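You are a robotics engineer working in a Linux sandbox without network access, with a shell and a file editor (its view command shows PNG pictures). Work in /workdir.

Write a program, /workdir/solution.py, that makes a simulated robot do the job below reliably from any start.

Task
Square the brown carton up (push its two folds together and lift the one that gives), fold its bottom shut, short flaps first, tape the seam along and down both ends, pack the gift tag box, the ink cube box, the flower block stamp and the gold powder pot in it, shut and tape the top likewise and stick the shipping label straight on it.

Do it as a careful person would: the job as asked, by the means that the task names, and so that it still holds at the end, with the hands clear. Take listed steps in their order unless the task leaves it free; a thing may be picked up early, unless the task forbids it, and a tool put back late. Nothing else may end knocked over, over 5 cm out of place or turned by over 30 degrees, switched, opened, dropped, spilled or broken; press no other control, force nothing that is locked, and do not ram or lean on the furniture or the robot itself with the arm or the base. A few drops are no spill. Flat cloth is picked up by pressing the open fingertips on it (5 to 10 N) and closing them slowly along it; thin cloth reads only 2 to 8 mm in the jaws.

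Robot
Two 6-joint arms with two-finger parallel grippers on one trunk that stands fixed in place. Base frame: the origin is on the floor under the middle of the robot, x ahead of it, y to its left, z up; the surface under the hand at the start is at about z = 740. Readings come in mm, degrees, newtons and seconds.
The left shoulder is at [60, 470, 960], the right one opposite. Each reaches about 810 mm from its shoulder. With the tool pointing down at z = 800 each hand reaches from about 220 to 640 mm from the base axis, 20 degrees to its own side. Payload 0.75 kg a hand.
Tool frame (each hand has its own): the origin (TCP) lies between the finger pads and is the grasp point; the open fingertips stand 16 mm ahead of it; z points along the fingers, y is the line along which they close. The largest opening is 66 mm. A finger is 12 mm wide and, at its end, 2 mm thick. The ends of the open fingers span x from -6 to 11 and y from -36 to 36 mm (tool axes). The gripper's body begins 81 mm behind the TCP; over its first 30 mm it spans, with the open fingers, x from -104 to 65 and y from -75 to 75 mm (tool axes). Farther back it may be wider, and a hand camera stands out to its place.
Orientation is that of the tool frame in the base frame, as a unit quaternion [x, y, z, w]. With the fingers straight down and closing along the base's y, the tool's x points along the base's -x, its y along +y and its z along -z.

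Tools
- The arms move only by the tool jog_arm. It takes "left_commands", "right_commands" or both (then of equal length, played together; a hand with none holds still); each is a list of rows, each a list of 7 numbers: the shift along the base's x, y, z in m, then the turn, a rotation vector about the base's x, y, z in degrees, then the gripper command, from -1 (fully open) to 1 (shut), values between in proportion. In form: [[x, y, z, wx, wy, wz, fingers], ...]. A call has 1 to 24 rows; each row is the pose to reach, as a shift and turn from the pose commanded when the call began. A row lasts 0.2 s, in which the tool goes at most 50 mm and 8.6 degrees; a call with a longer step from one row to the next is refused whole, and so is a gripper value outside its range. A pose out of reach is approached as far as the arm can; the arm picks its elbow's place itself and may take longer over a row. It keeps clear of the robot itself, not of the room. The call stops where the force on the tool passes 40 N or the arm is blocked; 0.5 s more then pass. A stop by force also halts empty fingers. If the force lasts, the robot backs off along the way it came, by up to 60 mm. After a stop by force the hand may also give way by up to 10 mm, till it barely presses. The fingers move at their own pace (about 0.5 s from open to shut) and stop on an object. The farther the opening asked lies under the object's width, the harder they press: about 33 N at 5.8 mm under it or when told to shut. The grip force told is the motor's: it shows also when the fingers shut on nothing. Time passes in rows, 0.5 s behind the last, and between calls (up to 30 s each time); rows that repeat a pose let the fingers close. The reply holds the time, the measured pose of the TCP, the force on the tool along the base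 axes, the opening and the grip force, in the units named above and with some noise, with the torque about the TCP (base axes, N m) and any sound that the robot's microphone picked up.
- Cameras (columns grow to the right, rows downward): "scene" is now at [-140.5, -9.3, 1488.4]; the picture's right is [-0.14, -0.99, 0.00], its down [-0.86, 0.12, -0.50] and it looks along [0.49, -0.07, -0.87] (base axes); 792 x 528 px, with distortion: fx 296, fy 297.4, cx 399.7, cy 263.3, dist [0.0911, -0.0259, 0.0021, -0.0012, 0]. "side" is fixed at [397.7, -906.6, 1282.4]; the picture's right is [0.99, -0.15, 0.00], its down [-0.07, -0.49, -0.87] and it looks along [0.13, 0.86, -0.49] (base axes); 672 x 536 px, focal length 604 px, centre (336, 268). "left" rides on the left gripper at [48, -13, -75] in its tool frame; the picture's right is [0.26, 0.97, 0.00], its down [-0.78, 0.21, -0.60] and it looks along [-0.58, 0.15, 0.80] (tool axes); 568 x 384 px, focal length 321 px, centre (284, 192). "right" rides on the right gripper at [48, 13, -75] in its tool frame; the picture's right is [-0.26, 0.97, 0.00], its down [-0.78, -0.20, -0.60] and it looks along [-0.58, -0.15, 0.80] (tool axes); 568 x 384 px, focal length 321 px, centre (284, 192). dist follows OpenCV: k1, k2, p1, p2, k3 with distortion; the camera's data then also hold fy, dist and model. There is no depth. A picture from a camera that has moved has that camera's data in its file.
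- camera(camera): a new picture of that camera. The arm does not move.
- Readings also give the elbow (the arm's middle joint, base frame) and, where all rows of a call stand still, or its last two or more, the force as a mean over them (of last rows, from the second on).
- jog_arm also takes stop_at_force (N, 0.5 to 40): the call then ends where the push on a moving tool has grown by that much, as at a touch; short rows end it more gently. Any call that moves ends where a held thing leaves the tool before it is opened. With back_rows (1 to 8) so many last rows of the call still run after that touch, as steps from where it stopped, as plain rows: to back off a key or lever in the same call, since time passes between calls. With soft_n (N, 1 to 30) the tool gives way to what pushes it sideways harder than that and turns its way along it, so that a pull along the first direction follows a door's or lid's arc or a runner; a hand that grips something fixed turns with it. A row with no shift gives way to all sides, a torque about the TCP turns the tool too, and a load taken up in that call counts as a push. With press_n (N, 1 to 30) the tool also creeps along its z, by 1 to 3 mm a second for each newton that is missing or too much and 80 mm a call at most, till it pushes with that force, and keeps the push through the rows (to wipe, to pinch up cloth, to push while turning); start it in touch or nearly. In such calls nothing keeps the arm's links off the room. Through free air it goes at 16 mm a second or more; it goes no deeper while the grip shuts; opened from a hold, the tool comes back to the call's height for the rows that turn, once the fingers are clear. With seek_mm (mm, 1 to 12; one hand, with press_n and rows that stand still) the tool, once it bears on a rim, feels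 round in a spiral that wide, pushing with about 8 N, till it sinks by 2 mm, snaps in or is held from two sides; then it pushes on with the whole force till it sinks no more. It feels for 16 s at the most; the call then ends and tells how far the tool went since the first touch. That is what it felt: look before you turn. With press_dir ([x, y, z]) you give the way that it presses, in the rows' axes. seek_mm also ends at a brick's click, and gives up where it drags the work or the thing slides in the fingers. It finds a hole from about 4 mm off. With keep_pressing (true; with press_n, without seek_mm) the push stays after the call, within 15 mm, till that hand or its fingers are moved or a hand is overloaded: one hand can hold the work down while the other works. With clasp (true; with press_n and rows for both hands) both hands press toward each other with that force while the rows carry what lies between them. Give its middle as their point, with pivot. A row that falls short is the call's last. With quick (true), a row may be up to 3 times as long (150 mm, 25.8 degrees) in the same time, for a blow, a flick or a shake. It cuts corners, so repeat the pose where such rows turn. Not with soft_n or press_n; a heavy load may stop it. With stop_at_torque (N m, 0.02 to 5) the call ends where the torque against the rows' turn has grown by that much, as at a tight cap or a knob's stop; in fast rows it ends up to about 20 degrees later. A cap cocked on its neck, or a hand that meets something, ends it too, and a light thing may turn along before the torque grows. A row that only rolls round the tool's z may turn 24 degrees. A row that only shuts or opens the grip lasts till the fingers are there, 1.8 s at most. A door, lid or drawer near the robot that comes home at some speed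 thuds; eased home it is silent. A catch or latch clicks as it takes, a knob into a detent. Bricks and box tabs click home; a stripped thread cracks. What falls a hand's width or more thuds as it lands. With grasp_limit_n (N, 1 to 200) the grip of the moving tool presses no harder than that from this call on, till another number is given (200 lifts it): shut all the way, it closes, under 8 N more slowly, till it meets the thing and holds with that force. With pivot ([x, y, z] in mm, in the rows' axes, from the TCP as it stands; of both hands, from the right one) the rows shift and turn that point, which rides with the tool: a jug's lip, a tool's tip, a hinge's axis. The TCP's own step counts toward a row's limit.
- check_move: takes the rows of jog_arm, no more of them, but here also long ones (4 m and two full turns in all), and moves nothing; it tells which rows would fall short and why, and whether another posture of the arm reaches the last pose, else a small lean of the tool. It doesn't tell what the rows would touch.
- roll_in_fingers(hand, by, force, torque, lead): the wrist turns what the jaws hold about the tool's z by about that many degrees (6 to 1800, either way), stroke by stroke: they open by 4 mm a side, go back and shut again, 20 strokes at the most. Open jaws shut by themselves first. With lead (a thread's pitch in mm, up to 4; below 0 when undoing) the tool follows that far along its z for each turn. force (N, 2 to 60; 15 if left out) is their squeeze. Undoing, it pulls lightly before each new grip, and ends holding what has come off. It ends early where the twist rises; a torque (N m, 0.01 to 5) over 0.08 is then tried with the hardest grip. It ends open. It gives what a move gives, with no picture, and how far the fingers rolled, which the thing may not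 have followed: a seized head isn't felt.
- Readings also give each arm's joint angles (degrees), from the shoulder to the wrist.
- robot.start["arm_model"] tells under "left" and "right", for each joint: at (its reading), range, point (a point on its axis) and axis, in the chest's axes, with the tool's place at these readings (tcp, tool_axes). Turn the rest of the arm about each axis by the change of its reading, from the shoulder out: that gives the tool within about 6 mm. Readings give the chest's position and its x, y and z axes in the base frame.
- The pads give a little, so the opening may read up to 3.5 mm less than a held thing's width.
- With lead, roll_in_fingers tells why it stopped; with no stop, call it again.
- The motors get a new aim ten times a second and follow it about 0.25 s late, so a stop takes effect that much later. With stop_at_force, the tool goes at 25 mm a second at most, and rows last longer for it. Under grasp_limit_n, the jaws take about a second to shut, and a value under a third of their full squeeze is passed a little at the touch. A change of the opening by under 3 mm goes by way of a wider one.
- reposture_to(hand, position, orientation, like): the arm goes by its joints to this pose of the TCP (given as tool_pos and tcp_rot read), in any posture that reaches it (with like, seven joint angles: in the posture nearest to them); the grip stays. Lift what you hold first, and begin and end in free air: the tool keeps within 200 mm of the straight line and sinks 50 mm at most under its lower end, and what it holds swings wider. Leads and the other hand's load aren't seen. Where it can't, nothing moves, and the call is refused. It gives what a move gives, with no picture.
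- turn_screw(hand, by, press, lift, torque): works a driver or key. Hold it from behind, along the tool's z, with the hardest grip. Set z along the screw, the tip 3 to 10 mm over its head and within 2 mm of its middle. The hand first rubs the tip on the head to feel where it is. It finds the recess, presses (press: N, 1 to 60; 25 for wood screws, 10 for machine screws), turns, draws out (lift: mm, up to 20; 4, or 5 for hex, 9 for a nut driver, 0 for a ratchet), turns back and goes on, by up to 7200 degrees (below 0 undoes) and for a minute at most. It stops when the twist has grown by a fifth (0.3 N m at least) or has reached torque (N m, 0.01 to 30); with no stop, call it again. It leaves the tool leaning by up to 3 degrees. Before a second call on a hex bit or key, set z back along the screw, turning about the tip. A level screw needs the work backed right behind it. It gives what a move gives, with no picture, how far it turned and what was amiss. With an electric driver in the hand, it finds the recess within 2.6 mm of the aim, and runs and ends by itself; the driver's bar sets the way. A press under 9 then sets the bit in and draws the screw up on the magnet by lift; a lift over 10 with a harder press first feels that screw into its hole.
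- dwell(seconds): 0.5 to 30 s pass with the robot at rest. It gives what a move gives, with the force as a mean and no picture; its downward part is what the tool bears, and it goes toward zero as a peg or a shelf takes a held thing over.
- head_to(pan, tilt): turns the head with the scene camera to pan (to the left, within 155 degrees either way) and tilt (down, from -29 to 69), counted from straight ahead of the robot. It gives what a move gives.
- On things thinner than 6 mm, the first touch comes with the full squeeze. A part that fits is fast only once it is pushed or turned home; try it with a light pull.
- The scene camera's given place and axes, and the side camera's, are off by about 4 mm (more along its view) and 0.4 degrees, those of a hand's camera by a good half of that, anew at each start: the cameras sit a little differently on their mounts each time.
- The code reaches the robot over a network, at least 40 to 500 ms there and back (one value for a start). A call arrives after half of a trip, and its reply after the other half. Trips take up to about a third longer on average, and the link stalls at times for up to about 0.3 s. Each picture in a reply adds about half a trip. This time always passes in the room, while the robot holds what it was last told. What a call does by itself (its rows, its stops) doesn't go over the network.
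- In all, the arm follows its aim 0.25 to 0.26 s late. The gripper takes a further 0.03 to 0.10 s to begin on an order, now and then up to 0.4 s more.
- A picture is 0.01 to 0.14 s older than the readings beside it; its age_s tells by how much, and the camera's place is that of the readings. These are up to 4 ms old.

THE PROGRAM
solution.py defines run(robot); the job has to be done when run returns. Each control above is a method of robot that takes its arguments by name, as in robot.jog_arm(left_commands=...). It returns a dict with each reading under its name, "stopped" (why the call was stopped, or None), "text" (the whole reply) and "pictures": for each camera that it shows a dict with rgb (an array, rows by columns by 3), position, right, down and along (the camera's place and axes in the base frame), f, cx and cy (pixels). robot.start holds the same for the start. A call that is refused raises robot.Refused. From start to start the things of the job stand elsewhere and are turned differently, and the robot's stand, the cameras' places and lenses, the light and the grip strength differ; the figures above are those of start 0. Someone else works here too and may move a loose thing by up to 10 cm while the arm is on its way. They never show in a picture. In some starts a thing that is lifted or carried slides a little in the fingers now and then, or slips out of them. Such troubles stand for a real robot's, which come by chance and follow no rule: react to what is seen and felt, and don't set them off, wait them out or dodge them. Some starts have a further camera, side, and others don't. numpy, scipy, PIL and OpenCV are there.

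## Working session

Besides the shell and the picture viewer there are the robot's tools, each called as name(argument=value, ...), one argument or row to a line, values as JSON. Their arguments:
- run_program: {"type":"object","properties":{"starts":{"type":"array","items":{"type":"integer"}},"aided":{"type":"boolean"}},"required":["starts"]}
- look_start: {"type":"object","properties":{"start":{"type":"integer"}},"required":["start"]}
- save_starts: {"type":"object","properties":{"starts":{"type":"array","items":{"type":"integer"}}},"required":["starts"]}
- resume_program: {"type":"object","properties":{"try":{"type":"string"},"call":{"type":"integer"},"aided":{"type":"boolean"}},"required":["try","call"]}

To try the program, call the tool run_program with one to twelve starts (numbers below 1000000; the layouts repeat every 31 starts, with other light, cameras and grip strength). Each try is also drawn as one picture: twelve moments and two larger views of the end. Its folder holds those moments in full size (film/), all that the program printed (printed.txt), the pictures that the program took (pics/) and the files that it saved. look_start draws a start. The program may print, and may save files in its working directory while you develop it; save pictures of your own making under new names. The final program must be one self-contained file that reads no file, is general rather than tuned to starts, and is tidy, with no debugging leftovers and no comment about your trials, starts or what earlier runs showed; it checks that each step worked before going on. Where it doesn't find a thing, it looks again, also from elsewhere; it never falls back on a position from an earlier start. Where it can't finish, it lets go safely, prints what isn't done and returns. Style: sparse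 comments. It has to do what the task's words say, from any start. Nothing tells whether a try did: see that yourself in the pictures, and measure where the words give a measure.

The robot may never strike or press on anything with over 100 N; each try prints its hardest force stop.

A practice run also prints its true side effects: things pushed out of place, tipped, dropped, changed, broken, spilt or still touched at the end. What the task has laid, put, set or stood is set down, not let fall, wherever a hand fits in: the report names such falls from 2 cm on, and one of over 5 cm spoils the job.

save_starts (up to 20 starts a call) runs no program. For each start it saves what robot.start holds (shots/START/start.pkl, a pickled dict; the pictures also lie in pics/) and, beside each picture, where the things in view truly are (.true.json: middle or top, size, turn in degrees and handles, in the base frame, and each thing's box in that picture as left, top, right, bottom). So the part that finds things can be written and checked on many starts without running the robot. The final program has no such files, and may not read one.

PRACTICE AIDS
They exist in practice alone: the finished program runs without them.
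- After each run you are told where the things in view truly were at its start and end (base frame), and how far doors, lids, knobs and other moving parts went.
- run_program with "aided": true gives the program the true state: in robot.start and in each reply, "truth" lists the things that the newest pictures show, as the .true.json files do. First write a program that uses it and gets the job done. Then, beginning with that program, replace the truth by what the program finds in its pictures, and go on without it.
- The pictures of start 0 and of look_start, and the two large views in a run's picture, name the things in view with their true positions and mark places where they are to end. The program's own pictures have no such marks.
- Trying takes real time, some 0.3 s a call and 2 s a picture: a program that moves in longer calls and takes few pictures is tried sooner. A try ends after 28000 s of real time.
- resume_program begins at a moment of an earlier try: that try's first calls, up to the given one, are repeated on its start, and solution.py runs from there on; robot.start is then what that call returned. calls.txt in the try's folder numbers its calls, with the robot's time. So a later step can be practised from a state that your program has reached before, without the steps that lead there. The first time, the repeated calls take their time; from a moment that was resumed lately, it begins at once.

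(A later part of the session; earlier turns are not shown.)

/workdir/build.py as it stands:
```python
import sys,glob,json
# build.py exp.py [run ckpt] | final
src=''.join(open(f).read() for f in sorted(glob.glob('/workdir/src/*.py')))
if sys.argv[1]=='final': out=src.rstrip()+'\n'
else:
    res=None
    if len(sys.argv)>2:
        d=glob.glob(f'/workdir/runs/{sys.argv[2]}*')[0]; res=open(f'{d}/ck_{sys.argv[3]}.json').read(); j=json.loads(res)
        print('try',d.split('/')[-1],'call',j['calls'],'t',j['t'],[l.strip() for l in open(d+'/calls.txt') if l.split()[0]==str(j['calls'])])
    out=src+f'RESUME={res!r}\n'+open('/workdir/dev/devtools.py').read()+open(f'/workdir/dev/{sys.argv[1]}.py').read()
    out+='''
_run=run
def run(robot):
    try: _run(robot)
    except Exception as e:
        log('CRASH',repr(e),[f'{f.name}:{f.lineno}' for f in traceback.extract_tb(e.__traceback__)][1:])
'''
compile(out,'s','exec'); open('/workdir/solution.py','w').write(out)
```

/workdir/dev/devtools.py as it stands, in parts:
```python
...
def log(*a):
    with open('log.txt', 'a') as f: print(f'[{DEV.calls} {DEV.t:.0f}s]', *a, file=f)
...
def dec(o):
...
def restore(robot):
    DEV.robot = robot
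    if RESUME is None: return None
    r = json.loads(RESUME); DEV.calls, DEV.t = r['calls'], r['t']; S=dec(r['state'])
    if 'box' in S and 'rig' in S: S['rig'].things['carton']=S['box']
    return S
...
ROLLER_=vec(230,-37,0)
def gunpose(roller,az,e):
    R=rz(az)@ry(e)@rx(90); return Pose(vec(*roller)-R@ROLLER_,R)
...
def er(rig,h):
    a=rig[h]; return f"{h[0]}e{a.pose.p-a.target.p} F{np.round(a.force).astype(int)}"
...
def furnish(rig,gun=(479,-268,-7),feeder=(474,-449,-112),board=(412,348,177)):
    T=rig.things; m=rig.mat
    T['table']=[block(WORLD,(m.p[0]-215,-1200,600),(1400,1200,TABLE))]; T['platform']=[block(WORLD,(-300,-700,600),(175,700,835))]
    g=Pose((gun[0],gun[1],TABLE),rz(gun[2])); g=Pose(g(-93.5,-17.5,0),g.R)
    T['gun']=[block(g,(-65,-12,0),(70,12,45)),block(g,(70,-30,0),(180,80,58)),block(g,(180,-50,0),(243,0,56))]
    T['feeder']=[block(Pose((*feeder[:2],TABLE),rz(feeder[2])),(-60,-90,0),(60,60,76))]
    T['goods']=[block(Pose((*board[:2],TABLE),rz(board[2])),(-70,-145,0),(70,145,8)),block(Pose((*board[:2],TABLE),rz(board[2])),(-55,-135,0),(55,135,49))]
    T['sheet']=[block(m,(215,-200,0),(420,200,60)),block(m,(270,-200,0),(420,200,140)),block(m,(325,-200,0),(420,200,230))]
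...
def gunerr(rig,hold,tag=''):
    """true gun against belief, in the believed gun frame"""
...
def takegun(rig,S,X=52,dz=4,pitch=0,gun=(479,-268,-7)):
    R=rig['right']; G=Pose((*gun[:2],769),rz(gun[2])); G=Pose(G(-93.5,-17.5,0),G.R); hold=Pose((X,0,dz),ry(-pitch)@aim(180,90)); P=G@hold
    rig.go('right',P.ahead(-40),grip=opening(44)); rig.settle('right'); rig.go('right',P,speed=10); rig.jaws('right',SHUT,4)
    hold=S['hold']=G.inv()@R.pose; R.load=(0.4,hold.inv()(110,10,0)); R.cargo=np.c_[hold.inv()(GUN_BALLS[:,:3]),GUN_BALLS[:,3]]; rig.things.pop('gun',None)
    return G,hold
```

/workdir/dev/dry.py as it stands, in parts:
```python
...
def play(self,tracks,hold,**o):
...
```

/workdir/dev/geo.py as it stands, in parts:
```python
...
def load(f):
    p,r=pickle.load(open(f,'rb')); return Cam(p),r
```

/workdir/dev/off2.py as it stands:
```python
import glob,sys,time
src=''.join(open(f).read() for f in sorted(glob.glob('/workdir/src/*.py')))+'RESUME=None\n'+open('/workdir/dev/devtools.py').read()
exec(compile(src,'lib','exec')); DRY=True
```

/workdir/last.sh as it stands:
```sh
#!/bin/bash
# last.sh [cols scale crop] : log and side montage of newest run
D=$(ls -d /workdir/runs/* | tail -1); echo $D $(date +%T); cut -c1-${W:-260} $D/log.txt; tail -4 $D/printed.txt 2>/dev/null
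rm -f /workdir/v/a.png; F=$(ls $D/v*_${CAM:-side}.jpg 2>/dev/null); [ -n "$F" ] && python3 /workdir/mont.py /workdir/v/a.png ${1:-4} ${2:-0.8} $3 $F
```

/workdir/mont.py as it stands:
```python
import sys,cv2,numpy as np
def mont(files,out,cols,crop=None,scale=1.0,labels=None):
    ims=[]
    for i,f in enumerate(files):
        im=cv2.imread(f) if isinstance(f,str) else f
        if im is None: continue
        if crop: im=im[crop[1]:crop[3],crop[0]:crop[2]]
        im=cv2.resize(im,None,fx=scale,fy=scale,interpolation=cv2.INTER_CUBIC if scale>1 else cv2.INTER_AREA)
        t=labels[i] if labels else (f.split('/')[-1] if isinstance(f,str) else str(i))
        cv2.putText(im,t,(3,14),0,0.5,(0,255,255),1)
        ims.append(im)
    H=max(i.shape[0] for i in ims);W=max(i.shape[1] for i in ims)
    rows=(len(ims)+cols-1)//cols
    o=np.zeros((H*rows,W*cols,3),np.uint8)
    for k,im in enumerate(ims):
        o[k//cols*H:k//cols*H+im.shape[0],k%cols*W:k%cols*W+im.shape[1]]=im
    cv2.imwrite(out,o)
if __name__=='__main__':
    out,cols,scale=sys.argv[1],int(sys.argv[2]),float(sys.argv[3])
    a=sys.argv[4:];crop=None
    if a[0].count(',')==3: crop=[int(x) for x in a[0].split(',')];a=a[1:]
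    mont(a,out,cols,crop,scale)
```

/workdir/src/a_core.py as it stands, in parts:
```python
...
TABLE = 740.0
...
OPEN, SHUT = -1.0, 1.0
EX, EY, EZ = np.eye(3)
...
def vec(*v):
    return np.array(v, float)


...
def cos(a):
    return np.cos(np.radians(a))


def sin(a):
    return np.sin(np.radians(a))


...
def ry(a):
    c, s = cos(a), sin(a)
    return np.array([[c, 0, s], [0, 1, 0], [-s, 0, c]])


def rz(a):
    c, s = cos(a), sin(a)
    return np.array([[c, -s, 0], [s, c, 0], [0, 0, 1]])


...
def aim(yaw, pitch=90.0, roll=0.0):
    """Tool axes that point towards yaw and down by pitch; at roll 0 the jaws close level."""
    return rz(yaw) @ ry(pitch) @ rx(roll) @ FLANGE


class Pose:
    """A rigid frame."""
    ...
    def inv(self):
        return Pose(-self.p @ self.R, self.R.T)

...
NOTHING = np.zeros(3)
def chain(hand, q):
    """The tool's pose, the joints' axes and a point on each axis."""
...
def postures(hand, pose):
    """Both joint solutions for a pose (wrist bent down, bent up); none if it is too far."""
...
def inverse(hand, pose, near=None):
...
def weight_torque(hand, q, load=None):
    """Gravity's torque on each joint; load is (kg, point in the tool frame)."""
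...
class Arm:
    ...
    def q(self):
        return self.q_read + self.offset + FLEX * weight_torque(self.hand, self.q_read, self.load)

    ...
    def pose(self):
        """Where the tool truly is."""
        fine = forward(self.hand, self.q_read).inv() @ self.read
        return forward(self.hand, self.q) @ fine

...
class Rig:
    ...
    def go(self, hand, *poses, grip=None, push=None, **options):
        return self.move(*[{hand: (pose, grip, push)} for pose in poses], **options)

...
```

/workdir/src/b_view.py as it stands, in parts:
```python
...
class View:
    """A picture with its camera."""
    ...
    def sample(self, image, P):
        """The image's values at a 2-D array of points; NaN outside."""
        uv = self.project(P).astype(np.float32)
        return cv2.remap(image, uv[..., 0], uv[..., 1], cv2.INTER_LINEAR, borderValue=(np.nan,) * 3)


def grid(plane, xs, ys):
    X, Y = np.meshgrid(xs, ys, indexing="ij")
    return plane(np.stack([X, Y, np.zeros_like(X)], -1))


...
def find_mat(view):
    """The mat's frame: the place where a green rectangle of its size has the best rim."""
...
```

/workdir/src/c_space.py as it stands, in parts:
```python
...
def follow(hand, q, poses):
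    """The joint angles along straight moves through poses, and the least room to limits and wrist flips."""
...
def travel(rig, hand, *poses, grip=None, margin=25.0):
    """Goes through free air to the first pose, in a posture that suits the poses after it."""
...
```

```bash
cd /workdir && ./last.sh 4 1.2 150,80,500,400
```

```text
/workdir/runs/045_start1 19:19:13
[220 321s] up handle [-0.3  0.1  0.5] droop 0.4 swing -0.1 w 21.7 th87 B[90 ? 90 90 le[-0.7  1.4 -1. ] F[ 0 -1 22] re[ 1.3 -0.  -0.9] F[  2   1 -11]
[225 331s] far handle [ 1.3 -2.4  3.1] droop -0.2 swing -0.4 w 21.7 th87 B[90 90 90 90 le[-0.6  1.5 -0.9] F[ 0 -1 22] re[-0.1 -0.6 -6.8] F[20 13 -2]
[225 331s] CKPT gun real 43
[226 333s]   text: stops so far: 1, the hardest at 40 N
[226 333s]   text: stopped in row 5 (right hand): the force on the tool passed its limit at 40 N (the readings are from after the stop); the commanded pose is now the measured one
[227 333s] touch handle [ 2.3 -3.4  2.8] droop -0.3 swing -0.2 w 21.7 th87 B[90 90 89 89 le[0.1 0.2 0.4] F[-2  3  4] re[ 0.5 -0.4  0.4] F[-1  0 -3]
[228 336s]   text: stops so far: 1, the hardest at 40 N
[229 336s] press handle [ 2.2 -4.9  2. ] droop -0.0 swing 1.5 w 21.7 th87 B[90 90 88 88 le[ 0.2 -0.4  1.3] F[-3  2  5] re[ -0.6   2.6 -43.5] F[ 20  10 -11]
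[230 339s]   text: stops so far: 1, the hardest at 40 N
[231 339s] up handle [ 2.2 -5.7  2.8] droop 0.0 swing 1.9 w 21.7 th87 B[90 90 87 88 le[ 0.3 -0.7  2. ] F[-1  2  4] re[ -0.3   6.2 -35.5] F[-2 -6 -9]
[232 341s]   text: stops so far: 2, the hardest at 40 N
[232 341s]   text: stopped in row 6 (right hand): the force on the tool passed its limit at 40 N (the readings are from after the stop); the commanded pose is now the measured one
[233 345s]   text: stops so far: 3, the hardest at 40 N
[233 345s]   text: stopped in row 16 (right hand): the force on the tool passed its limit at 40 N (the readings are from after the stop); the commanded pose is now the measured one
[234 345s] over handle [ 3.5 -2.9  3.1] droop -0.3 swing 0.4 w 21.7 th87 B[90 90 82 84 le[-0.3  0.   0.3] F[0 2 3] re[-0.2 -0.  -0.8] F[ 1  0 -3]
[235 350s]   text: stops so far: 4, the hardest at 40 N
[235 350s]   text: stopped in row 17 (right hand): the force on the tool passed its limit at 40 N (the readings are from after the stop); the commanded pose is now the measured one
[236 350s] top handle [ 5.4 -4.4  2.9] droop -0.3 swing 0.2 w 21.7 th88 B[89 90 78 83 le[-0.1 -0.2  0.6] F[-1  2  2] re[ 0.2 -0.7  0.5] F[-3 -3 -4]
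[237 350s] CKPT half real 92
```

View /workdir/v/a.png

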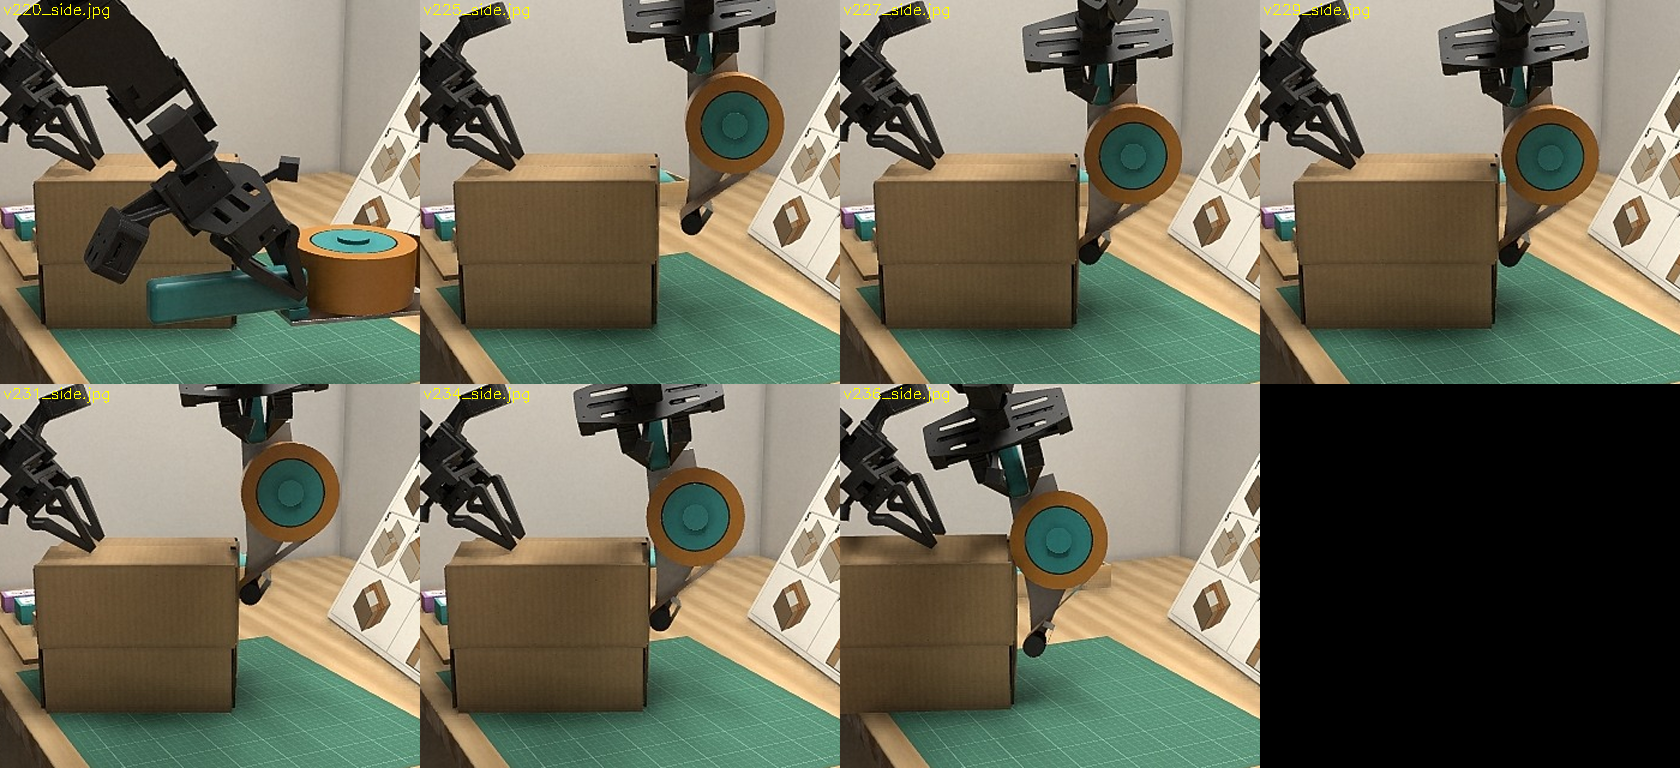

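```bash
cd /workdir && cat > /tmp/t.py <<'E'
exec(open('/workdir/dev/off2.py').read())
for ck in ('gun','half'):
    S=dec(json.load(open(f'/workdir/runs/045_start1/ck_{ck}.json'))['state']); R=S['rig']['right']
    print('read',R.q_read,'true',R.q,'goal',R.goal,'cmd',inverse('right',R.command,R.q_read),'trim',R.trim,'tq',weight_torque('right',R.q,R.load),R.force,R.torque)
    print(R.pose.p,chain('right',R.q)[2][[2,3]])
E
python3 /tmp/t.py; python3 - <<'E'
import pickle
s=pickle.load(open('/workdir/shots/0/start.pkl','rb'))
print(s['arm_model']['right'])
E
```

```text
read [ 36.2  40.5  50.4  26.6  41.3 -45.1] true [ 35.5  40.3  50.5  28.4  40.6 -45.2] goal [ 35.5  39.9  50.4  28.8  40.4 -45.5] cmd [ 36.1  36.1  50.1  27.3  40.8 -45.8] trim [ 0.  -0.7  0.1 -0.1  0.  -0.2] tq [ 0.  13.6  7.1 -0.5  1.2  0. ] [19.5 13.2 -2.1] [-0.1  0.3  0.1]
[ 585.2  -19.  1029.5] [[ 255.  -330.9 1150.2]
 [ 499.3 -156.8 1145.9]]
read [ 50.8  34.7  65.   -2.1  34.2 -21.6] true [ 50.1  34.5  65.1  -0.2  33.5 -21.7] goal [ 50.1  34.5  65.1  -0.2  33.5 -21.7] cmd [ 50.8  32.6  64.4  -2.1  33.7 -21.6] trim [0. 0. 0. 0. 0. 0.] tq [ 0.  12.9  6.9  0.1  1.3  0. ] [-3.  -2.8 -4.3] [0.1 0.1 0. ]
[484.5  36.1 987.1] [[ 200.6 -301.9 1173.4]
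 [ 390.3  -75.  1123.3]]
{'at': [62.91, 33.08, 0.0, 44.65, 0.05, 103.13, 62.75], 'range': [[-175.0, 175.0], [-104.0, 70.0], [0.0, 0.0], [2.0, 178.0], [-175.0, 175.0], [-105.0, 126.0], [-175.0, 175.0]], 'point': [[60.0, -470.0, -48.1], [60.0, -470.0, 0.0], [60.0, -470.0, 0.0], [157.3, -279.8, 218.9], [246.3, -105.8, 261.3], [290.8, -18.8, 282.6], [290.0, -20.2, 177.9]], 'axis': [[0.0, 0.0, 1.0], [-0.8903, 0.4554, 0.0], [0.0, 0.0, 0.0], [-0.8903, 0.4554, 0.0], [0.445, 0.8699, 0.2124], [-0.8903, 0.4553, 0.0008], [-0.0076, -0.013, -0.9999]], 'slides': [False, False, False, False, False, False, False], 'tcp': [289.4, -21.4, 82.9], 'tool_axes': [[-1.0, -0.0021, 0.0068], [-0.0022, 0.9999, -0.013], [-0.0068, -0.013, -0.9999]]}
```

```bash
cd /workdir && cat > dev/f19.py <<'E'
def run(robot):
    S=restore(robot); rig=S['rig']; L=rig['left']; R=rig['right']; furnish(rig); box=S['box']
    G,hold=takegun(rig,S,56,3,30); P=G@hold; R.contact=hold.inv()(ROLLER_)
    rig.go('right',P+EZ*100,speed=15)
    T=lambda d: gunpose(vec(60+d*cos(25),-470+d*sin(25),870),-50,82)@hold
    travel(rig,'right',T(500),T(700)); gunerr(rig,hold,'near')
    for d in (500,540,570,600,620,640,660,680):
        rig.go('right',T(d),speed=10); q=R.goal; e0=R.q-q
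        s=rig.play({'right':[(q-np.eye(6)[1]*k,SHUT,NOTHING) for k in (1,2,3,4)]},2)
        log(d,'g',weight_torque('right',R.q,R.load)[1:3],'e0',e0[1:3],'lift err',(R.q-R.goal)[1:3],R.force,R.torque,s)
        s=rig.go('right',T(d-15)+EZ*45,speed=6); log('    inward',(R.q-R.goal)[1:3],er(rig,'right'),s)
E
python3 build.py f19 043 shut; python3 dev/dry.py | tail -12
```

```text
try 043_start1 call 214 t 310.6 ['214 311.2 s camera']
    inward [ 0. -0.] re[-0.  0.  0.] F[ 2  1 -2] None
600 g [10.5  7.1] e0 [ 0. -0.] lift err [ 0. -0.] [ 1.7  1.4 -2.2] [ 0.1 -0.  -0. ] None
    inward [ 0. -0.] re[-0.  0.  0.] F[ 2  1 -2] None
620 g [11.1  7.2] e0 [ 0. -0.] lift err [ 0. -0.] [ 1.7  1.4 -2.2] [ 0.1 -0.  -0. ] None
    inward [ 0. -0.] re[-0.  0.  0.] F[ 2  1 -2] None
640 g [11.6  7.2] e0 [ 0. -0.] lift err [ 0. -0.] [ 1.7  1.4 -2.2] [ 0.1 -0.  -0. ] None
    inward [ 0. -0.] re[-0.  0.  0.] F[ 2  1 -2] None
660 g [12.1  7.2] e0 [ 0. -0.] lift err [ 0. -0.] [ 1.7  1.4 -2.2] [ 0.1 -0.  -0. ] None
    inward [ 0. -0.] re[-0.  0.  0.] F[ 2  1 -2] None
680 g [12.7  7.3] e0 [ 0. -0.] lift err [ 0. -0.] [ 1.7  1.4 -2.2] [ 0.1 -0.  -0. ] None
    inward [ 0. -0.] re[-0.  0.  0.] F[ 2  1 -2] None
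dry ok 0.3 s
```

resume_program(
  try="043_start1",
  call=214,
  aided=true,
)

```text
start 1: the program ran to its end; ended at 374 s after 33 calls; force stops 0; side effects: wc carton back bottom is still touched; wc carton front bottom is still touched; wc gun is still touched; picture: runs/046_start1/film.png
truly, at the start (base frame, mm): brown carton middle [486.0, 75.0, 742.0], turned -84.0 degrees; gift tag box middle [414.0, 386.0, 763.0], turned 177.0 degrees; brown carton inside top [446.0, 71.0, 818.0], turned -84.0 degrees; ink cube box middle [417.0, 456.0, 761.0], turned 177.0 degrees; flower block stamp middle [410.0, 312.0, 761.0], turned 177.0 degrees; gold powder pot middle [407.0, 240.0, 768.0], turned 177.0 degrees; shipping label middle [450.0, -440.0, 815.0], turned -112.0 degrees; brown carton back bottom flap middle [417.0, -82.0, 751.0], turned to 0.0 degrees (shut 90.0, open 0.0); brown carton right bottom flap middle [424.0, -112.0, 744.0], turned to -0.0 degrees (shut 90.0, open 0.0); brown carton front bottom flap middle [402.0, 67.0, 742.0], turned to 0.0 degrees (shut 90.0, open 0.0); brown carton left bottom flap middle [403.0, 97.0, 748.0], turned to 0.0 degrees (shut 90.0, open 0.0); brown carton back wall middle [500.0, -74.0, 751.0], turned to 178.0 degrees (shut 90.0, open 0.0); brown carton right wall middle [503.0, -104.0, 744.0], turned to 2.0 degrees (shut 90.0, open 0.0); brown carton left wall middle [483.0, 105.0, 748.0], turned to 2.0 degrees (shut 90.0, open 0.0); brown carton back top flap middle [584.0, -66.0, 751.0], turned to 0.0 degrees (shut 90.0, open 0.0); order board middle [412.0, 348.0, 744.0], turned 177.0 degrees
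truly, at the end (base frame, mm): brown carton middle [411.0, -11.0, 861.0], turned -25.0 degrees; gift tag box middle [414.0, 386.0, 763.0], turned 177.0 degrees; brown carton inside top [444.0, 58.0, 901.0], turned -25.0 degrees; ink cube box middle [417.0, 456.0, 761.0], turned 177.0 degrees; flower block stamp middle [410.0, 312.0, 761.0], turned 177.0 degrees; gold powder pot middle [407.0, 240.0, 768.0], turned 177.0 degrees; shipping label middle [450.0, -440.0, 815.0], turned -112.0 degrees; brown carton left bottom flap middle [384.0, 85.0, 903.0], turned to 90.0 degrees (shut 90.0, open 0.0); teal tape gun middle [683.0, -216.0, 1052.0], turned -51.0 degrees; brown carton front bottom flap middle [427.0, 24.0, 907.0], turned to 90.3 degrees (shut 90.0, open 0.0); brown carton back bottom flap middle [466.0, 91.0, 907.0], turned to 90.3 degrees (shut 90.0, open 0.0); brown carton left wall middle [350.0, 103.0, 861.0], turned to 87.4 degrees (shut 90.0, open 0.0); brown carton right bottom flap middle [510.0, 29.0, 903.0], turned to 90.0 degrees (shut 90.0, open 0.0); brown carton left top flap middle [350.0, 103.0, 781.0], turned to 0.0 degrees (shut 90.0, open 0.0); brown carton front top flap middle [411.0, -10.0, 778.0], turned to 0.8 degrees (shut 90.0, open 0.0); brown carton back top flap middle [482.0, 124.0, 778.0], turned to 1.3 degrees (shut 90.0, open 0.0)
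truly, parts that move: brown carton back bottom flap turns from 90 (shut) to 0 (open) degrees: 0 at the start, 0 to 90.3 on the way, 90.3 at the end; brown carton right bottom flap turns from 90 (shut) to 0 (open) degrees: -0 at the start, -0 to 90 on the way, 90 at the end; brown carton front bottom flap turns from 90 (shut) to 0 (open) degrees: 0 at the start, 0 to 90.3 on the way, 90.3 at the end; brown carton left bottom flap turns from 90 (shut) to 0 (open) degrees: 0 at the start, 0 to 90 on the way, 90 at the end; brown carton back wall turns from 90 (shut) to 0 (open) degrees: 178 at the start, 178 to 178 on the way, 178 at the end; brown carton right wall turns from 90 (shut) to 0 (open) degrees: 2 at the start, 2 to 87.4 on the way, 87.4 at the end; brown carton left wall turns from 90 (shut) to 0 (open) degrees: 2 at the start, 2 to 87.4 on the way, 87.4 at the end; brown carton back top flap turns from 90 (shut) to 0 (open) degrees: 0 at the start, 0 to 1.3 on the way, 1.3 at the end
```

```bash
cd /workdir && ./last.sh 4 1.2 150,80,500,400
```

```text
/workdir/runs/046_start1 19:23:41
[223 329s] near handle [ 2.3 -0.7  3.1] droop 0.2 swing -0.4 w 21.7 th87 B[90 90 90 90 le[-0.6  1.5 -1. ] F[ 0 -2 21] re[-1.   0.9 -1.5] F[-8 -2 -3]
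[225 333s] 500 g [7.9 7. ] e0 [ 0.1 -0.1] lift err [ 0.3 -0.2] [ 2.8  2.1 -8.4] [ 0.1  0.  -0.2] None
[226 334s]     inward [ 0.5 -0.2] re[ 1.9 -0.1 -3. ] F[  2   2 -10] None
[228 339s] 540 g [9. 7.] e0 [ 0.3 -0.1] lift err [ 0.7 -0.7] [ 7.1  4.  -6.2] [ 0.   0.  -0.1] None
[229 340s]     inward [ 0.5 -0.2] re[ 2.1 -2.  -2.9] F[  2   1 -10] None
[231 345s] 570 g [9.7 7.1] e0 [ 0.3 -0. ] lift err [0.3 0. ] [ 5.8  2.3 -8. ] [ 0.1  0.  -0.1] None
[232 346s]     inward [ 0.3 -0. ] re[ 0.3 -0.9 -3.3] F[  2   2 -10] None
[234 350s] 600 g [10.5  7.1] e0 [ 0.4 -0. ] lift err [ 0.4 -0. ] [ 4.8  2.3 -7.5] [0.  0.1 0. ] None
[235 352s]     inward [ 0.4 -0.1] re[ 1.3  0.8 -2.3] F[  1   1 -10] None
[237 356s] 620 g [11.1  7.2] e0 [0.1 0.2] lift err [ 0.5 -0.4] [ 2.   1.  -8.9] [ 0.2 -0.1 -0.2] None
[238 357s]     inward [ 0.6 -0.1] re[ 1.6 -0.4 -4.7] F[  1   2 -11] None
[240 362s] 640 g [11.6  7.2] e0 [ 0.4 -0.4] lift err [ 0.6 -0.4] [ 3.9  1.2 -9. ] [ 0.1  0.  -0.1] None
[241 363s]     inward [0.5 0. ] re[ 1.5  0.6 -4.3] F[  2   1 -10] None
[243 367s] 660 g [12.1  7.3] e0 [ 0.4 -0.3] lift err [ 0.5 -0.7] [ 4.1  2.4 -7.1] [ 0.1 -0.1 -0.1] None
[244 368s]     inward [ 0.5 -0.1] re[ 1.7 -0.1 -4.5] F[  2   2 -11] None
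[246 373s] 680 g [12.7  7.3] e0 [ 0.7 -0.8] lift err [ 0.8 -1.2] [ 7.4  2.2 -6.5] [ 0.1 -0.1 -0.1] None
[247 374s]     inward [ 0.8 -0.8] re[ 2.3  0.6 -3.5] F[  3   1 -10] None
```

```bash
cd /workdir && cat > dev/k3.py <<'E'
exec(open('/workdir/dev/off2.py').read())
path=[(135,-50,82),(119,-50,82),(119,0,80),(108,12,72),(40,12,60),(-108,12,40),(-119,0,32),(-119,-50,30),(-119,-50,55)]
for pitch in (15,28):
    hold=Pose((55,0,3),ry(-pitch)@aim(180,90)); load=(0.4,hold.inv()(110,10,0))
    print('pitch',pitch)
    for cx in (400,440,480):
      for cy in (-160,-100,-40,20,60):
        row=[]
        for az in (-75,-60,-52,-45,-37,-30,-22,-15):
            m=[]
            for top in (910.5,838):
                U=Pose((cx,cy,top),rz(az)); P=[gunpose(U(s,0,z),az,e)@hold for s,z,e in path]
                r=[(follow('right',q,P),q[4]) for q in postures('right',P[0])]
                r=[(f[1],s,max(weight_torque('right',q,load)[1] for q in f[0])) for f,s in r]
                m.append(max(r) if r else (-1,0,0))
            row.append(' '.join(f"{int(v):2d}{'+' if s>0 else '-'}{g:4.1f}" if v>0 else '   .   ' for v,s,g in m))
        print(cx,f'{cy:4d}','|'.join(row))
E
python3 dev/k3.py
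```

```text
pitch 15
400 -160 19+12.9 12+13.0|   .    20-11.5| 5-10.3 21-10.6|10- 9.4 24- 9.8|14- 8.6 25- 8.9|16- 9.2 25- 9.5|17- 9.8 26-10.1|18-10.4 23-10.7
400 -100    .       .   |15-12.7 17-12.8| 3-11.7 20-12.0| 9-10.9 22-11.2|12- 9.9 25-10.2|15- 9.7 26-10.0|18-10.4 26-10.7|21-11.0 25-11.2
400  -40    .       .   | 8+14.1  1+14.2|10-13.2 14-13.3|   .    20-12.5| 9-11.3 22-11.6|11-10.5 24-10.8|15-11.1 26-11.4|19-11.7 26-11.9
400   20    .       .   |   .       .   |   .       .   |   .    10-13.9|   .    18-13.0| 3-11.9 19-12.2|11-12.0 22-12.2|15-12.6 26-12.8
400   60    .       .   |   .       .   |   .       .   |   .       .   |   .    12-13.9|   .    16-13.1| 3-12.6 18-12.8|11-13.2 22-13.4
440 -160 18+13.2 11+13.3| 1-11.5 20-11.7| 9-10.5 22-10.8|13- 9.6 25-10.0|15- 9.5 25- 9.9|18-10.1 26-10.4|20-10.8 25-11.1|18-11.4 24-11.6
440 -100    .       .   |11-12.9 16-13.0|   .    20-12.1|10-11.0 23-11.3|12-10.1 25-10.4|15-10.7 26-10.9|19-11.3 26-11.6|20-11.9 24-12.1
440  -40    .       .   | 6+14.3  0+14.3| 0-13.3 13-13.5| 0-12.5 20-12.7| 8-11.5 21-11.7|11-11.4 24-11.6|16-12.0 26-12.2|20-12.6 25-12.8
440   20    .       .   |   .       .   |   .       .   |   .    10-14.0|   .    16-13.1| 1-12.2 18-12.4|11-12.8 22-13.0|15-13.4 24-13.5
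440   60    .       .   |   .       .   |   .       .   |   .       .   |   .    12-14.0|   .    14-13.2| 1-13.4 17-13.6|12-14.0 19-14.1
480 -160 15+13.5  8+13.6| 0-11.8 20-12.0|10-10.8 23-11.1|13- 9.9 25-10.3|16-10.5 26-10.8|19-11.1 26-11.4|20-11.8 24-12.0|18-12.4 23-12.5
480 -100    .       .   | 3-13.1 15-13.3| 4-12.2 20-12.4| 9-11.3 22-11.6|12-11.0 25-11.3|16-11.6 26-11.8|20-12.3 25-12.5|19-12.9 23-13.0
480  -40    .       .   | 3+14.5    .   |   .    12-13.7|   .    18-12.9| 6-11.7 20-11.9|11-12.2 23-12.4|16-12.9 25-13.1|20-13.5 22-13.6
480   20    .       .   |   .       .   |   .       .   | 3+14.1  9-14.2|   .    14-13.3|   .    17-13.2|11-13.7 21-13.8|16-14.3 15-14.4
480   60    .       .   |   .       .   |   .       .   |   .       .   |   .    10-14.2| 2+13.6 12-13.7| 0-14.3 16-14.3| 8-14.9  8-14.9
pitch 28
400 -160  8+13.5  3+13.6|   .       .   | 5+10.8    .   |10+ 9.9    .   | 3+ 8.8    .   |   .     6- 9.5|   .    13-10.1| 4+10.4 16-10.6
400 -100    .       .   |11+13.2 10+13.3| 3+12.3    .   | 9+11.4    .   |12+10.3    .   | 5+ 9.8    .   |   .     9-10.7|   .    15-11.2
400  -40    .       .   |   .       .   | 8+13.7  6+13.8| 7+12.8    .   |15+11.8  3+12.0|12+10.8    .   | 4+11.2    .   |   .     9-12.0
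400   20    .       .   |   .       .   |   .       .   |   .       .   |13+13.3    .   |17+12.3    .   |13+12.1  3+12.3| 6+12.7    .   
400   60    .       .   |   .       .   |   .       .   |   .       .   | 9+14.2    .   |20+13.3  8+13.4|17+12.8    .   |12+13.4  3+13.5
440 -160  4+13.8    .   |   .       .   | 9+11.0    .   |10+10.1    .   | 0+ 9.6  0- 9.9|   .     9-10.4| 3+10.8 16-11.0|   .    19-11.6
440 -100    .       .   | 8+13.4  9+13.5| 8+12.4    .   |14+11.5    .   |11+10.4    .   | 2+10.8    .   |   .    11-11.6|   .    17-12.1
440  -40    .       .   |   .       .   | 7+13.9    .   |11+13.0    .   |15+11.9    .   |12+11.5    .   | 3+12.1    .   |   .    12-12.8
440   20    .       .   |   .       .   |   .       .   |   .       .   |18+13.3  2+13.5|17+12.4    .   |13+13.0    .   | 3+13.6    .   
440   60    .       .   |   .       .   |   .       .   |   .       .   |10+14.3  4+14.4|22+13.4 10+13.5|17+13.6    .   |12+14.2    .   
480 -160    .       .   | 7+12.3    .   |14+11.2    .   |11+10.3    .   |   .     1-10.8|   .    11-11.4|   .    17-12.0|   .    19-12.5
480 -100    .       .   | 7+13.7    .   |11+12.6    .   |15+11.7    .   |12+11.1    .   | 0+11.7    .   |   .    13-12.5|   .    18-13.0
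480  -40    .       .   |   .       .   | 9+14.1    .   |15+13.1    .   |16+12.1    .   |13+12.4    .   | 0+13.0    .   |   .    12-13.7
480   20    .       .   |   .       .   |   .       .   |   .       .   |22+13.5 10+13.6|18+13.2  2+13.3|13+13.9    .   | 2+14.5    .   
480   60    .       .   |   .       .   |   .       .   |   .       .   | 9+14.5  4+14.5|23+13.8 12+13.9|17+14.5  2+14.5|   .     2+15.1
```

```bash
cd /workdir && sed -i 's/for pitch in (15,28):/for pitch in (38,48):/; s/for cy in (-160,-100,-40,20,60):/for cy in (-200,-150,-100,-50,0):/' dev/k3.py && python3 dev/k3.py; python3 - <<'E'
import json,glob,numpy as np
for s in range(31):
    T={}
    for f in glob.glob(f'/workdir/shots/{s}/**/*.true.json',recursive=True):
        j=json.load(open(f)); j=j['things'] if isinstance(j,dict) and 'things' in j else j
        for t in j: T[t['name']]=t
    g=lambda n: (np.round(T[n].get('centre',T[n].get('top'))[:2]).astype(int).tolist(),T[n].get('yaw')) if n in T else None
    print(s,'gun',g('teal tape gun'),'label',g('shipping label'),'board',g('order board'),'carton',g('brown carton'))
E
```

```text
pitch 38
400 -200 13+13.0  7+13.1|19+11.3    .   |20+10.3  4+10.5|23+ 9.3  9+ 9.7|22+ 8.5  2+ 8.7|19+ 9.0    .   |16+ 9.6    .   |11+10.2    .   
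400 -150    .       .   |19+12.5  5+12.6|20+11.5  7+11.7|21+10.6  9+10.8|24+ 9.5  9+ 9.8|22+ 9.4  0+ 9.7|19+10.1    .   |14+10.6  2+10.8
400 -100    .       .   |   .       .   |20+12.7  5+12.9|22+11.8 11+12.0|24+10.7 14+11.0|24+10.0 11+10.2|21+10.6  0+10.8|17+11.2    .   
400  -50    .       .   |   .       .   |   .       .   |20+13.1  9+13.2|24+12.0 15+12.2|26+11.0 15+11.2|24+11.3 11+11.4|20+11.8    .   
400    0    .       .   |   .       .   |   .       .   |   .       .   |20+13.2 14+13.3|26+12.2 19+12.4|26+12.1 16+12.2|23+12.6 12+12.7
440 -200  9+13.3  5+13.4|20+11.5  6+11.7|22+10.5 10+10.7|24+ 9.5  9+ 9.8|22+ 9.5  0+ 9.7|19+10.0    .   |14+10.7    .   | 6+11.2    .   
440 -150    .       .   |19+12.7  1+12.8|22+11.7 11+11.9|23+10.7 14+11.0|24+ 9.9 10+10.1|21+10.4    .   |17+11.1    .   |11+11.6    .   
440 -100    .       .   |   .       .   |21+12.9  8+13.0|23+11.9 14+12.1|25+10.8 15+11.1|24+10.9 12+11.1|20+11.6    .   |15+12.1    .   
440  -50    .       .   |   .       .   |   .       .   |20+13.2 13+13.3|25+12.1 18+12.3|26+11.6 16+11.7|23+12.2 11+12.3|18+12.8    .   
440    0    .       .   |   .       .   |   .       .   |   .       .   |20+13.3 14+13.4|27+12.3 20+12.5|26+12.9 16+13.0|22+13.5 11+13.5
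480 -200    .       .   |22+11.8 10+12.0|23+10.7 14+11.0|24+ 9.9 11+10.1|21+10.5    .   |17+11.1    .   |11+11.7    .   |   .       .   
480 -150    .       .   |20+13.0  8+13.1|23+11.9 14+12.1|25+10.9 15+11.2|24+10.9 12+11.1|20+11.4    .   |15+12.1    .   | 6+12.6    .   
480 -100    .       .   |   .       .   |20+13.1 12+13.2|25+12.1 18+12.3|26+11.4 15+11.5|24+11.9 12+12.0|19+12.5    .   |13+13.1    .   
480  -50    .       .   |   .       .   |   .       .   |19+13.4 13+13.5|27+12.2 20+12.4|26+12.5 16+12.6|22+13.1 11+13.2|16+13.7    .   
480    0    .       .   |   .       .   |   .       .   |   .       .   |20+13.4 14+13.6|27+13.2 21+13.2|24+13.8 16+13.9|   .    10+14.4
pitch 48
400 -200    .       .   |25+11.8 19+11.9|25+10.8 21+11.0|25+ 9.8 21+10.1|27+ 8.7 22+ 9.0|26+ 9.3 21+ 9.4|24+ 9.8 17+10.0|21+10.3 11+10.5
400 -150    .       .   |13+13.0  9+13.1|25+12.0 20+12.1|25+11.1 22+11.3|26+10.0 23+10.2|27+ 9.7 23+ 9.9|26+10.3 20+10.5|23+10.8 16+10.9
400 -100    .       .   |   .       .   |11+13.3  7+13.3|25+12.3 19+12.5|26+11.2 23+11.4|27+10.3 25+10.5|27+10.9 23+11.0|24+11.4 19+11.5
400  -50    .       .   |   .       .   |   .       .   |   .     4+13.6|25+12.5 19+12.6|27+11.5 25+11.7|27+11.6 26+11.7|25+12.1 23+12.2
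400    0    .       .   |   .       .   |   .       .   |   .       .   |   .     5+13.8|24+12.7 19+12.9|27+12.4 27+12.5|25+12.9 26+13.0
440 -200    .       .   |25+12.0 20+12.1|25+10.9 22+11.2|26+10.0 23+10.2|27+ 9.8 23+ 9.9|26+10.3 20+10.4|23+10.9 15+11.0|16+11.4  8+11.5
440 -150    .       .   |11+13.2  7+13.3|26+12.2 20+12.3|26+11.2 23+11.4|27+10.2 25+10.3|27+10.7 23+10.8|24+11.3 19+11.4|19+11.8 15+11.9
440 -100    .       .   |   .       .   |11+13.4  7+13.5|25+12.4 19+12.6|27+11.3 25+11.5|28+11.3 26+11.4|25+11.9 23+11.9|21+12.4 18+12.4
440  -50    .       .   |   .       .   |   .       .   |   .     5+13.8|26+12.6 20+12.7|28+11.9 26+12.0|26+12.5 26+12.6|22+13.1 22+13.1
440    0    .       .   |   .       .   |   .       .   |   .       .   | 7+13.8  6+13.9|25+12.8 19+12.9|26+13.3 27+13.3|   .    23+13.8
480 -200    .       .   |25+12.3 19+12.4|26+11.2 23+11.4|27+10.2 25+10.5|27+10.8 23+10.9|24+11.3 20+11.4|19+11.9 14+12.0| 9+12.4  2+12.4
480 -150    .       .   |   .     5+13.6|25+12.4 19+12.5|27+11.4 24+11.6|28+11.2 25+11.3|25+11.7 23+11.8|21+12.3 18+12.4|14+12.8 12+12.9
480 -100    .       .   |   .       .   |   .     5+13.7|24+12.6 19+12.8|28+11.7 26+11.8|26+12.2 26+12.3|23+12.8 22+12.9|17+13.4 17+13.4
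480  -50    .       .   |   .       .   |   .       .   |   .     3+13.9|25+12.7 19+12.8|27+12.8 27+12.9|24+13.5 25+13.5|   .    20+14.0
480    0    .       .   |   .       .   |   .       .   |   .       .   |   .     5+14.0|25+13.6 19+13.6|   .    19+14.2|   .       .   
0 gun None label ([464, -466], -106.0) board ([435, 346], -30.0) carton ([510, 61], -95.0)
1 gun None label ([450, -440], -112.0) board ([412, 348], 177.0) carton ([486, 75], -84.0)
2 gun None label ([565, -439], -99.0) board None carton ([491, 62], -102.0)
3 gun ([419, -223], 5.0) label ([362, -410], -69.0) board ([382, 407], -16.0) carton None
4 gun None label ([464, -445], -90.0) board ([406, 374], 4.0) carton None
5 gun None label ([374, -347], -95.0) board ([357, 498], 15.0) carton ([414, 180], -122.0)
6 gun ([450, -140], 0.0) label ([464, -295], -90.0) board ([368, 532], -178.0) carton ([440, 225], -90.0)
7 gun None label ([491, -456], -89.0) board None carton None
8 gun ([433, -136], -4.0) label ([420, -302], -112.0) board None carton ([437, 188], -83.0)
9 gun ([457, -230], -4.0) label ([446, -406], -84.0) board ([599, 350], -79.0) carton None
10 gun ([419, -214], -10.0) label ([363, -406], -99.0) board ([414, 390], 76.0) carton None
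11 gun None label ([455, -386], -98.0) board ([574, 372], -96.0) carton ([452, 138], -91.0)
12 gun None label ([361, -404], -87.0) board None carton ([353, 133], -103.0)
13 gun ([421, -220], -2.0) label ([443, -380], -95.0) board ([463, 358], -111.0) carton ([451, 120], -88.0)
14 gun None label ([463, -317], -73.0) board ([508, 481], 90.0) carton ([461, 254], -74.0)
15 gun None label ([495, -401], -108.0) board ([484, 395], -89.0) carton ([468, 118], -86.0)
16 gun None label ([499, -412], -82.0) board ([510, 438], 14.0) carton ([503, 143], -108.0)
17 gun None label ([395, -353], -112.0) board None carton ([351, 160], -79.0)
18 gun ([470, -274], 7.0) label ([455, -444], -80.0) board None carton ([476, 60], -84.0)
19 gun ([440, -131], -2.0) label ([459, -313], -62.0) board ([427, 499], -105.0) carton None
20 gun None label ([460, -382], -66.0) board ([460, 418], -87.0) carton None
21 gun None label ([462, -297], -75.0) board ([468, 436], 98.0) carton ([400, 215], -108.0)
22 gun None label ([464, -395], -90.0) board ([374, 418], 160.0) carton ([440, 125], -90.0)
23 gun ([416, -173], 4.0) label ([363, -341], -83.0) board None carton ([427, 197], -90.0)
24 gun None label ([458, -474], -89.0) board ([492, 342], -85.0) carton ([476, 99], -102.0)
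25 gun ([432, -177], -7.0) label ([421, -349], -80.0) board None carton ([386, 119], -25.0)
26 gun None label ([404, -452], -111.0) board ([375, 401], -160.0) carton None
27 gun ([475, -125], 6.0) label ([454, -289], -106.0) board ([530, 452], 93.0) carton ([447, 225], -81.0)
28 gun None label ([464, -345], -90.0) board ([392, 479], -168.0) carton ([443, 176], -101.0)
29 gun None label ([516, -464], -113.0) board ([408, 351], 159.0) carton ([487, 61], -85.0)
30 gun ([446, -157], -4.0) label ([395, -313], -93.0) board ([383, 502], 175.0) carton None
```

```bash
cd /workdir && cat > dev/lay.py <<'E'
exec(open('/workdir/dev/off2.py').read())
def truths(s):
    T={}
    for f in glob.glob(f'/workdir/shots/{s}/**/*.true.json',recursive=True):
        j=json.load(open(f)); j=j['things'] if isinstance(j,dict) and 'things' in j else j
        for t in j: T[t['name']]=t
    return T
if __name__=='__main__':
  ims=[]
  for s in range(31):
    st_=pickle.load(open(f'/workdir/shots/{s}/start.pkl','rb')); v=View(st_['pictures']['scene']); m=find_mat(v); T=truths(s)
    print(s,None if m is None else (m.p[:2].tolist(),round(m.yaw,1)),T['shipping label']['centre'][:2],T['shipping label']['yaw'],'side' in st_['pictures'],end=' | ' if s%2==0 else '\n')
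    im=np.nan_to_num(v.sample(v.smooth,grid(Pose(EZ*TABLE,np.eye(3)),np.arange(850,150,-3.),np.arange(700,-700,-3.)))).astype(np.uint8)[:,:,::-1].copy(); ims.append(im)
  import mont; mont.mont(ims[:16],'/workdir/v/a.png',4,labels=[str(i) for i in range(16)]); mont.mont(ims[16:],'/workdir/v/b.png',4,labels=[str(i) for i in range(16,31)])
E
PYTHONPATH=/workdir python3 dev/lay.py
```

```text
Traceback (most recent call last):
  File "/workdir/dev/lay.py", line 1, in <module>
    exec(open('/workdir/dev/off2.py').read())
    ~~~~^^^^^^^^^^^^^^^^^^^^^^^^^^^^^^^^^^^^^
  File "<string>", line 3, in <module>
  File "lib", line 3, in <module>
    T={}
ModuleNotFoundError: No module named 'cv2'
```

View /workdir/v/b.png

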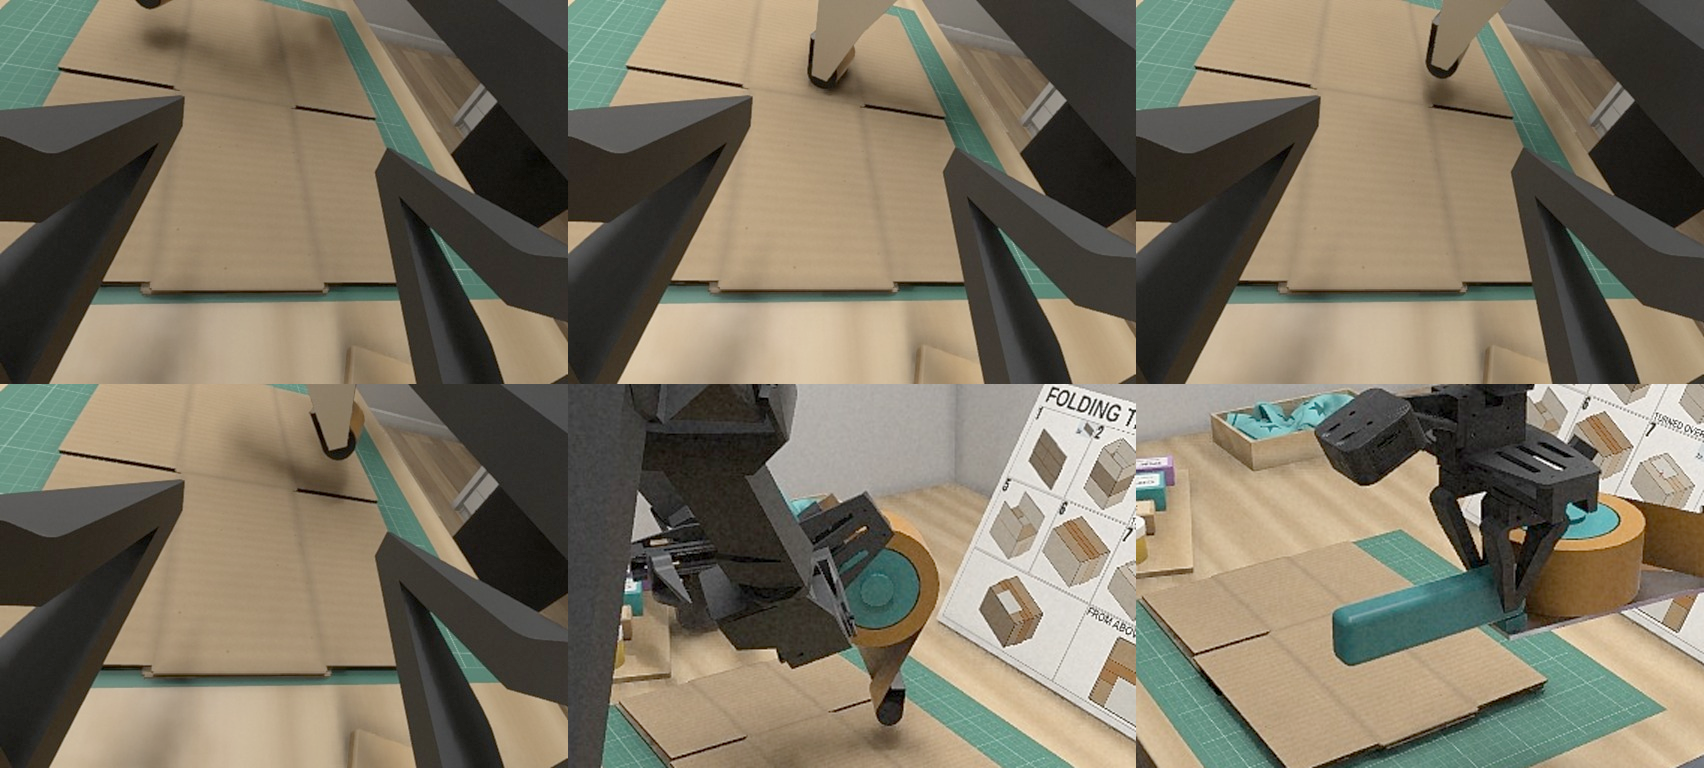

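```bash
cd /workdir && sed -i "1i import sys; sys.path.append('/workdir')" dev/off2.py && python3 dev/lay.py
```

```text
0 ([500.0, -36.0], np.float64(0.0)) [464.0, -466.0] -106.0 True | 1 ([496.0, -28.0], np.float64(0.0)) [450.0, -440.0] -112.0 True
2 ([556.0, -28.0], np.float64(0.0)) [565.0, -439.0] -99.0 True | 3 ([408.0, 16.0], np.float64(0.0)) [362.0, -410.0] -69.0 True
4 ([456.0, -28.0], np.float64(0.0)) [464.0, -445.0] -90.0 True | 5 None [374.0, -347.0] -95.0 True
6 ([452.0, 116.0], np.float64(0.0)) [464.0, -295.0] -90.0 True | 7 ([508.0, -32.0], np.float64(0.0)) [491.0, -456.0] -89.0 True
8 ([444.0, 116.0], np.float64(0.0)) [420.0, -302.0] -112.0 True | 9 ([444.0, 12.0], np.float64(0.0)) [446.0, -406.0] -84.0 True
10 ([400.0, 8.0], np.float64(0.0)) [363.0, -406.0] -99.0 True | 11 ([452.0, 20.0], np.float64(0.0)) [455.0, -386.0] -98.0 True
12 None [361.0, -404.0] -87.0 True | 13 ([448.0, 12.0], np.float64(0.0)) [443.0, -380.0] -95.0 True
14 None [463.0, -317.0] -73.0 True | 15 ([500.0, 24.0], np.float64(0.0)) [495.0, -401.0] -108.0 True
16 ([496.0, 12.0], np.float64(0.0)) [499.0, -412.0] -82.0 True | 17 ([396.0, 64.0], np.float64(0.0)) [395.0, -353.0] -112.0 True
18 ([512.0, -40.0], np.float64(0.0)) [455.0, -444.0] -80.0 True | 19 ([456.0, 116.0], np.float64(0.0)) [459.0, -313.0] -62.0 True
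20 ([496.0, 72.0], np.float64(0.0)) [460.0, -382.0] -66.0 True | 21 ([448.0, 112.0], np.float64(0.0)) [462.0, -297.0] -75.0 True
22 ([448.0, 12.0], np.float64(0.0)) [464.0, -395.0] -90.0 True | 23 ([396.0, 68.0], np.float64(0.0)) [363.0, -341.0] -83.0 True
24 ([496.0, -36.0], np.float64(0.0)) [458.0, -474.0] -89.0 True | 25 ([448.0, 64.0], np.float64(0.0)) [421.0, -349.0] -80.0 True
26 None [404.0, -452.0] -111.0 True | 27 ([512.0, 120.0], np.float64(0.0)) [454.0, -289.0] -106.0 True
28 ([448.0, 64.0], np.float64(0.0)) [464.0, -345.0] -90.0 True | 29 ([500.0, -36.0], np.float64(0.0)) [516.0, -464.0] -113.0 True
30 ([440.0, 116.0], np.float64(0.0)) [395.0, -313.0] -93.0 True | 
```

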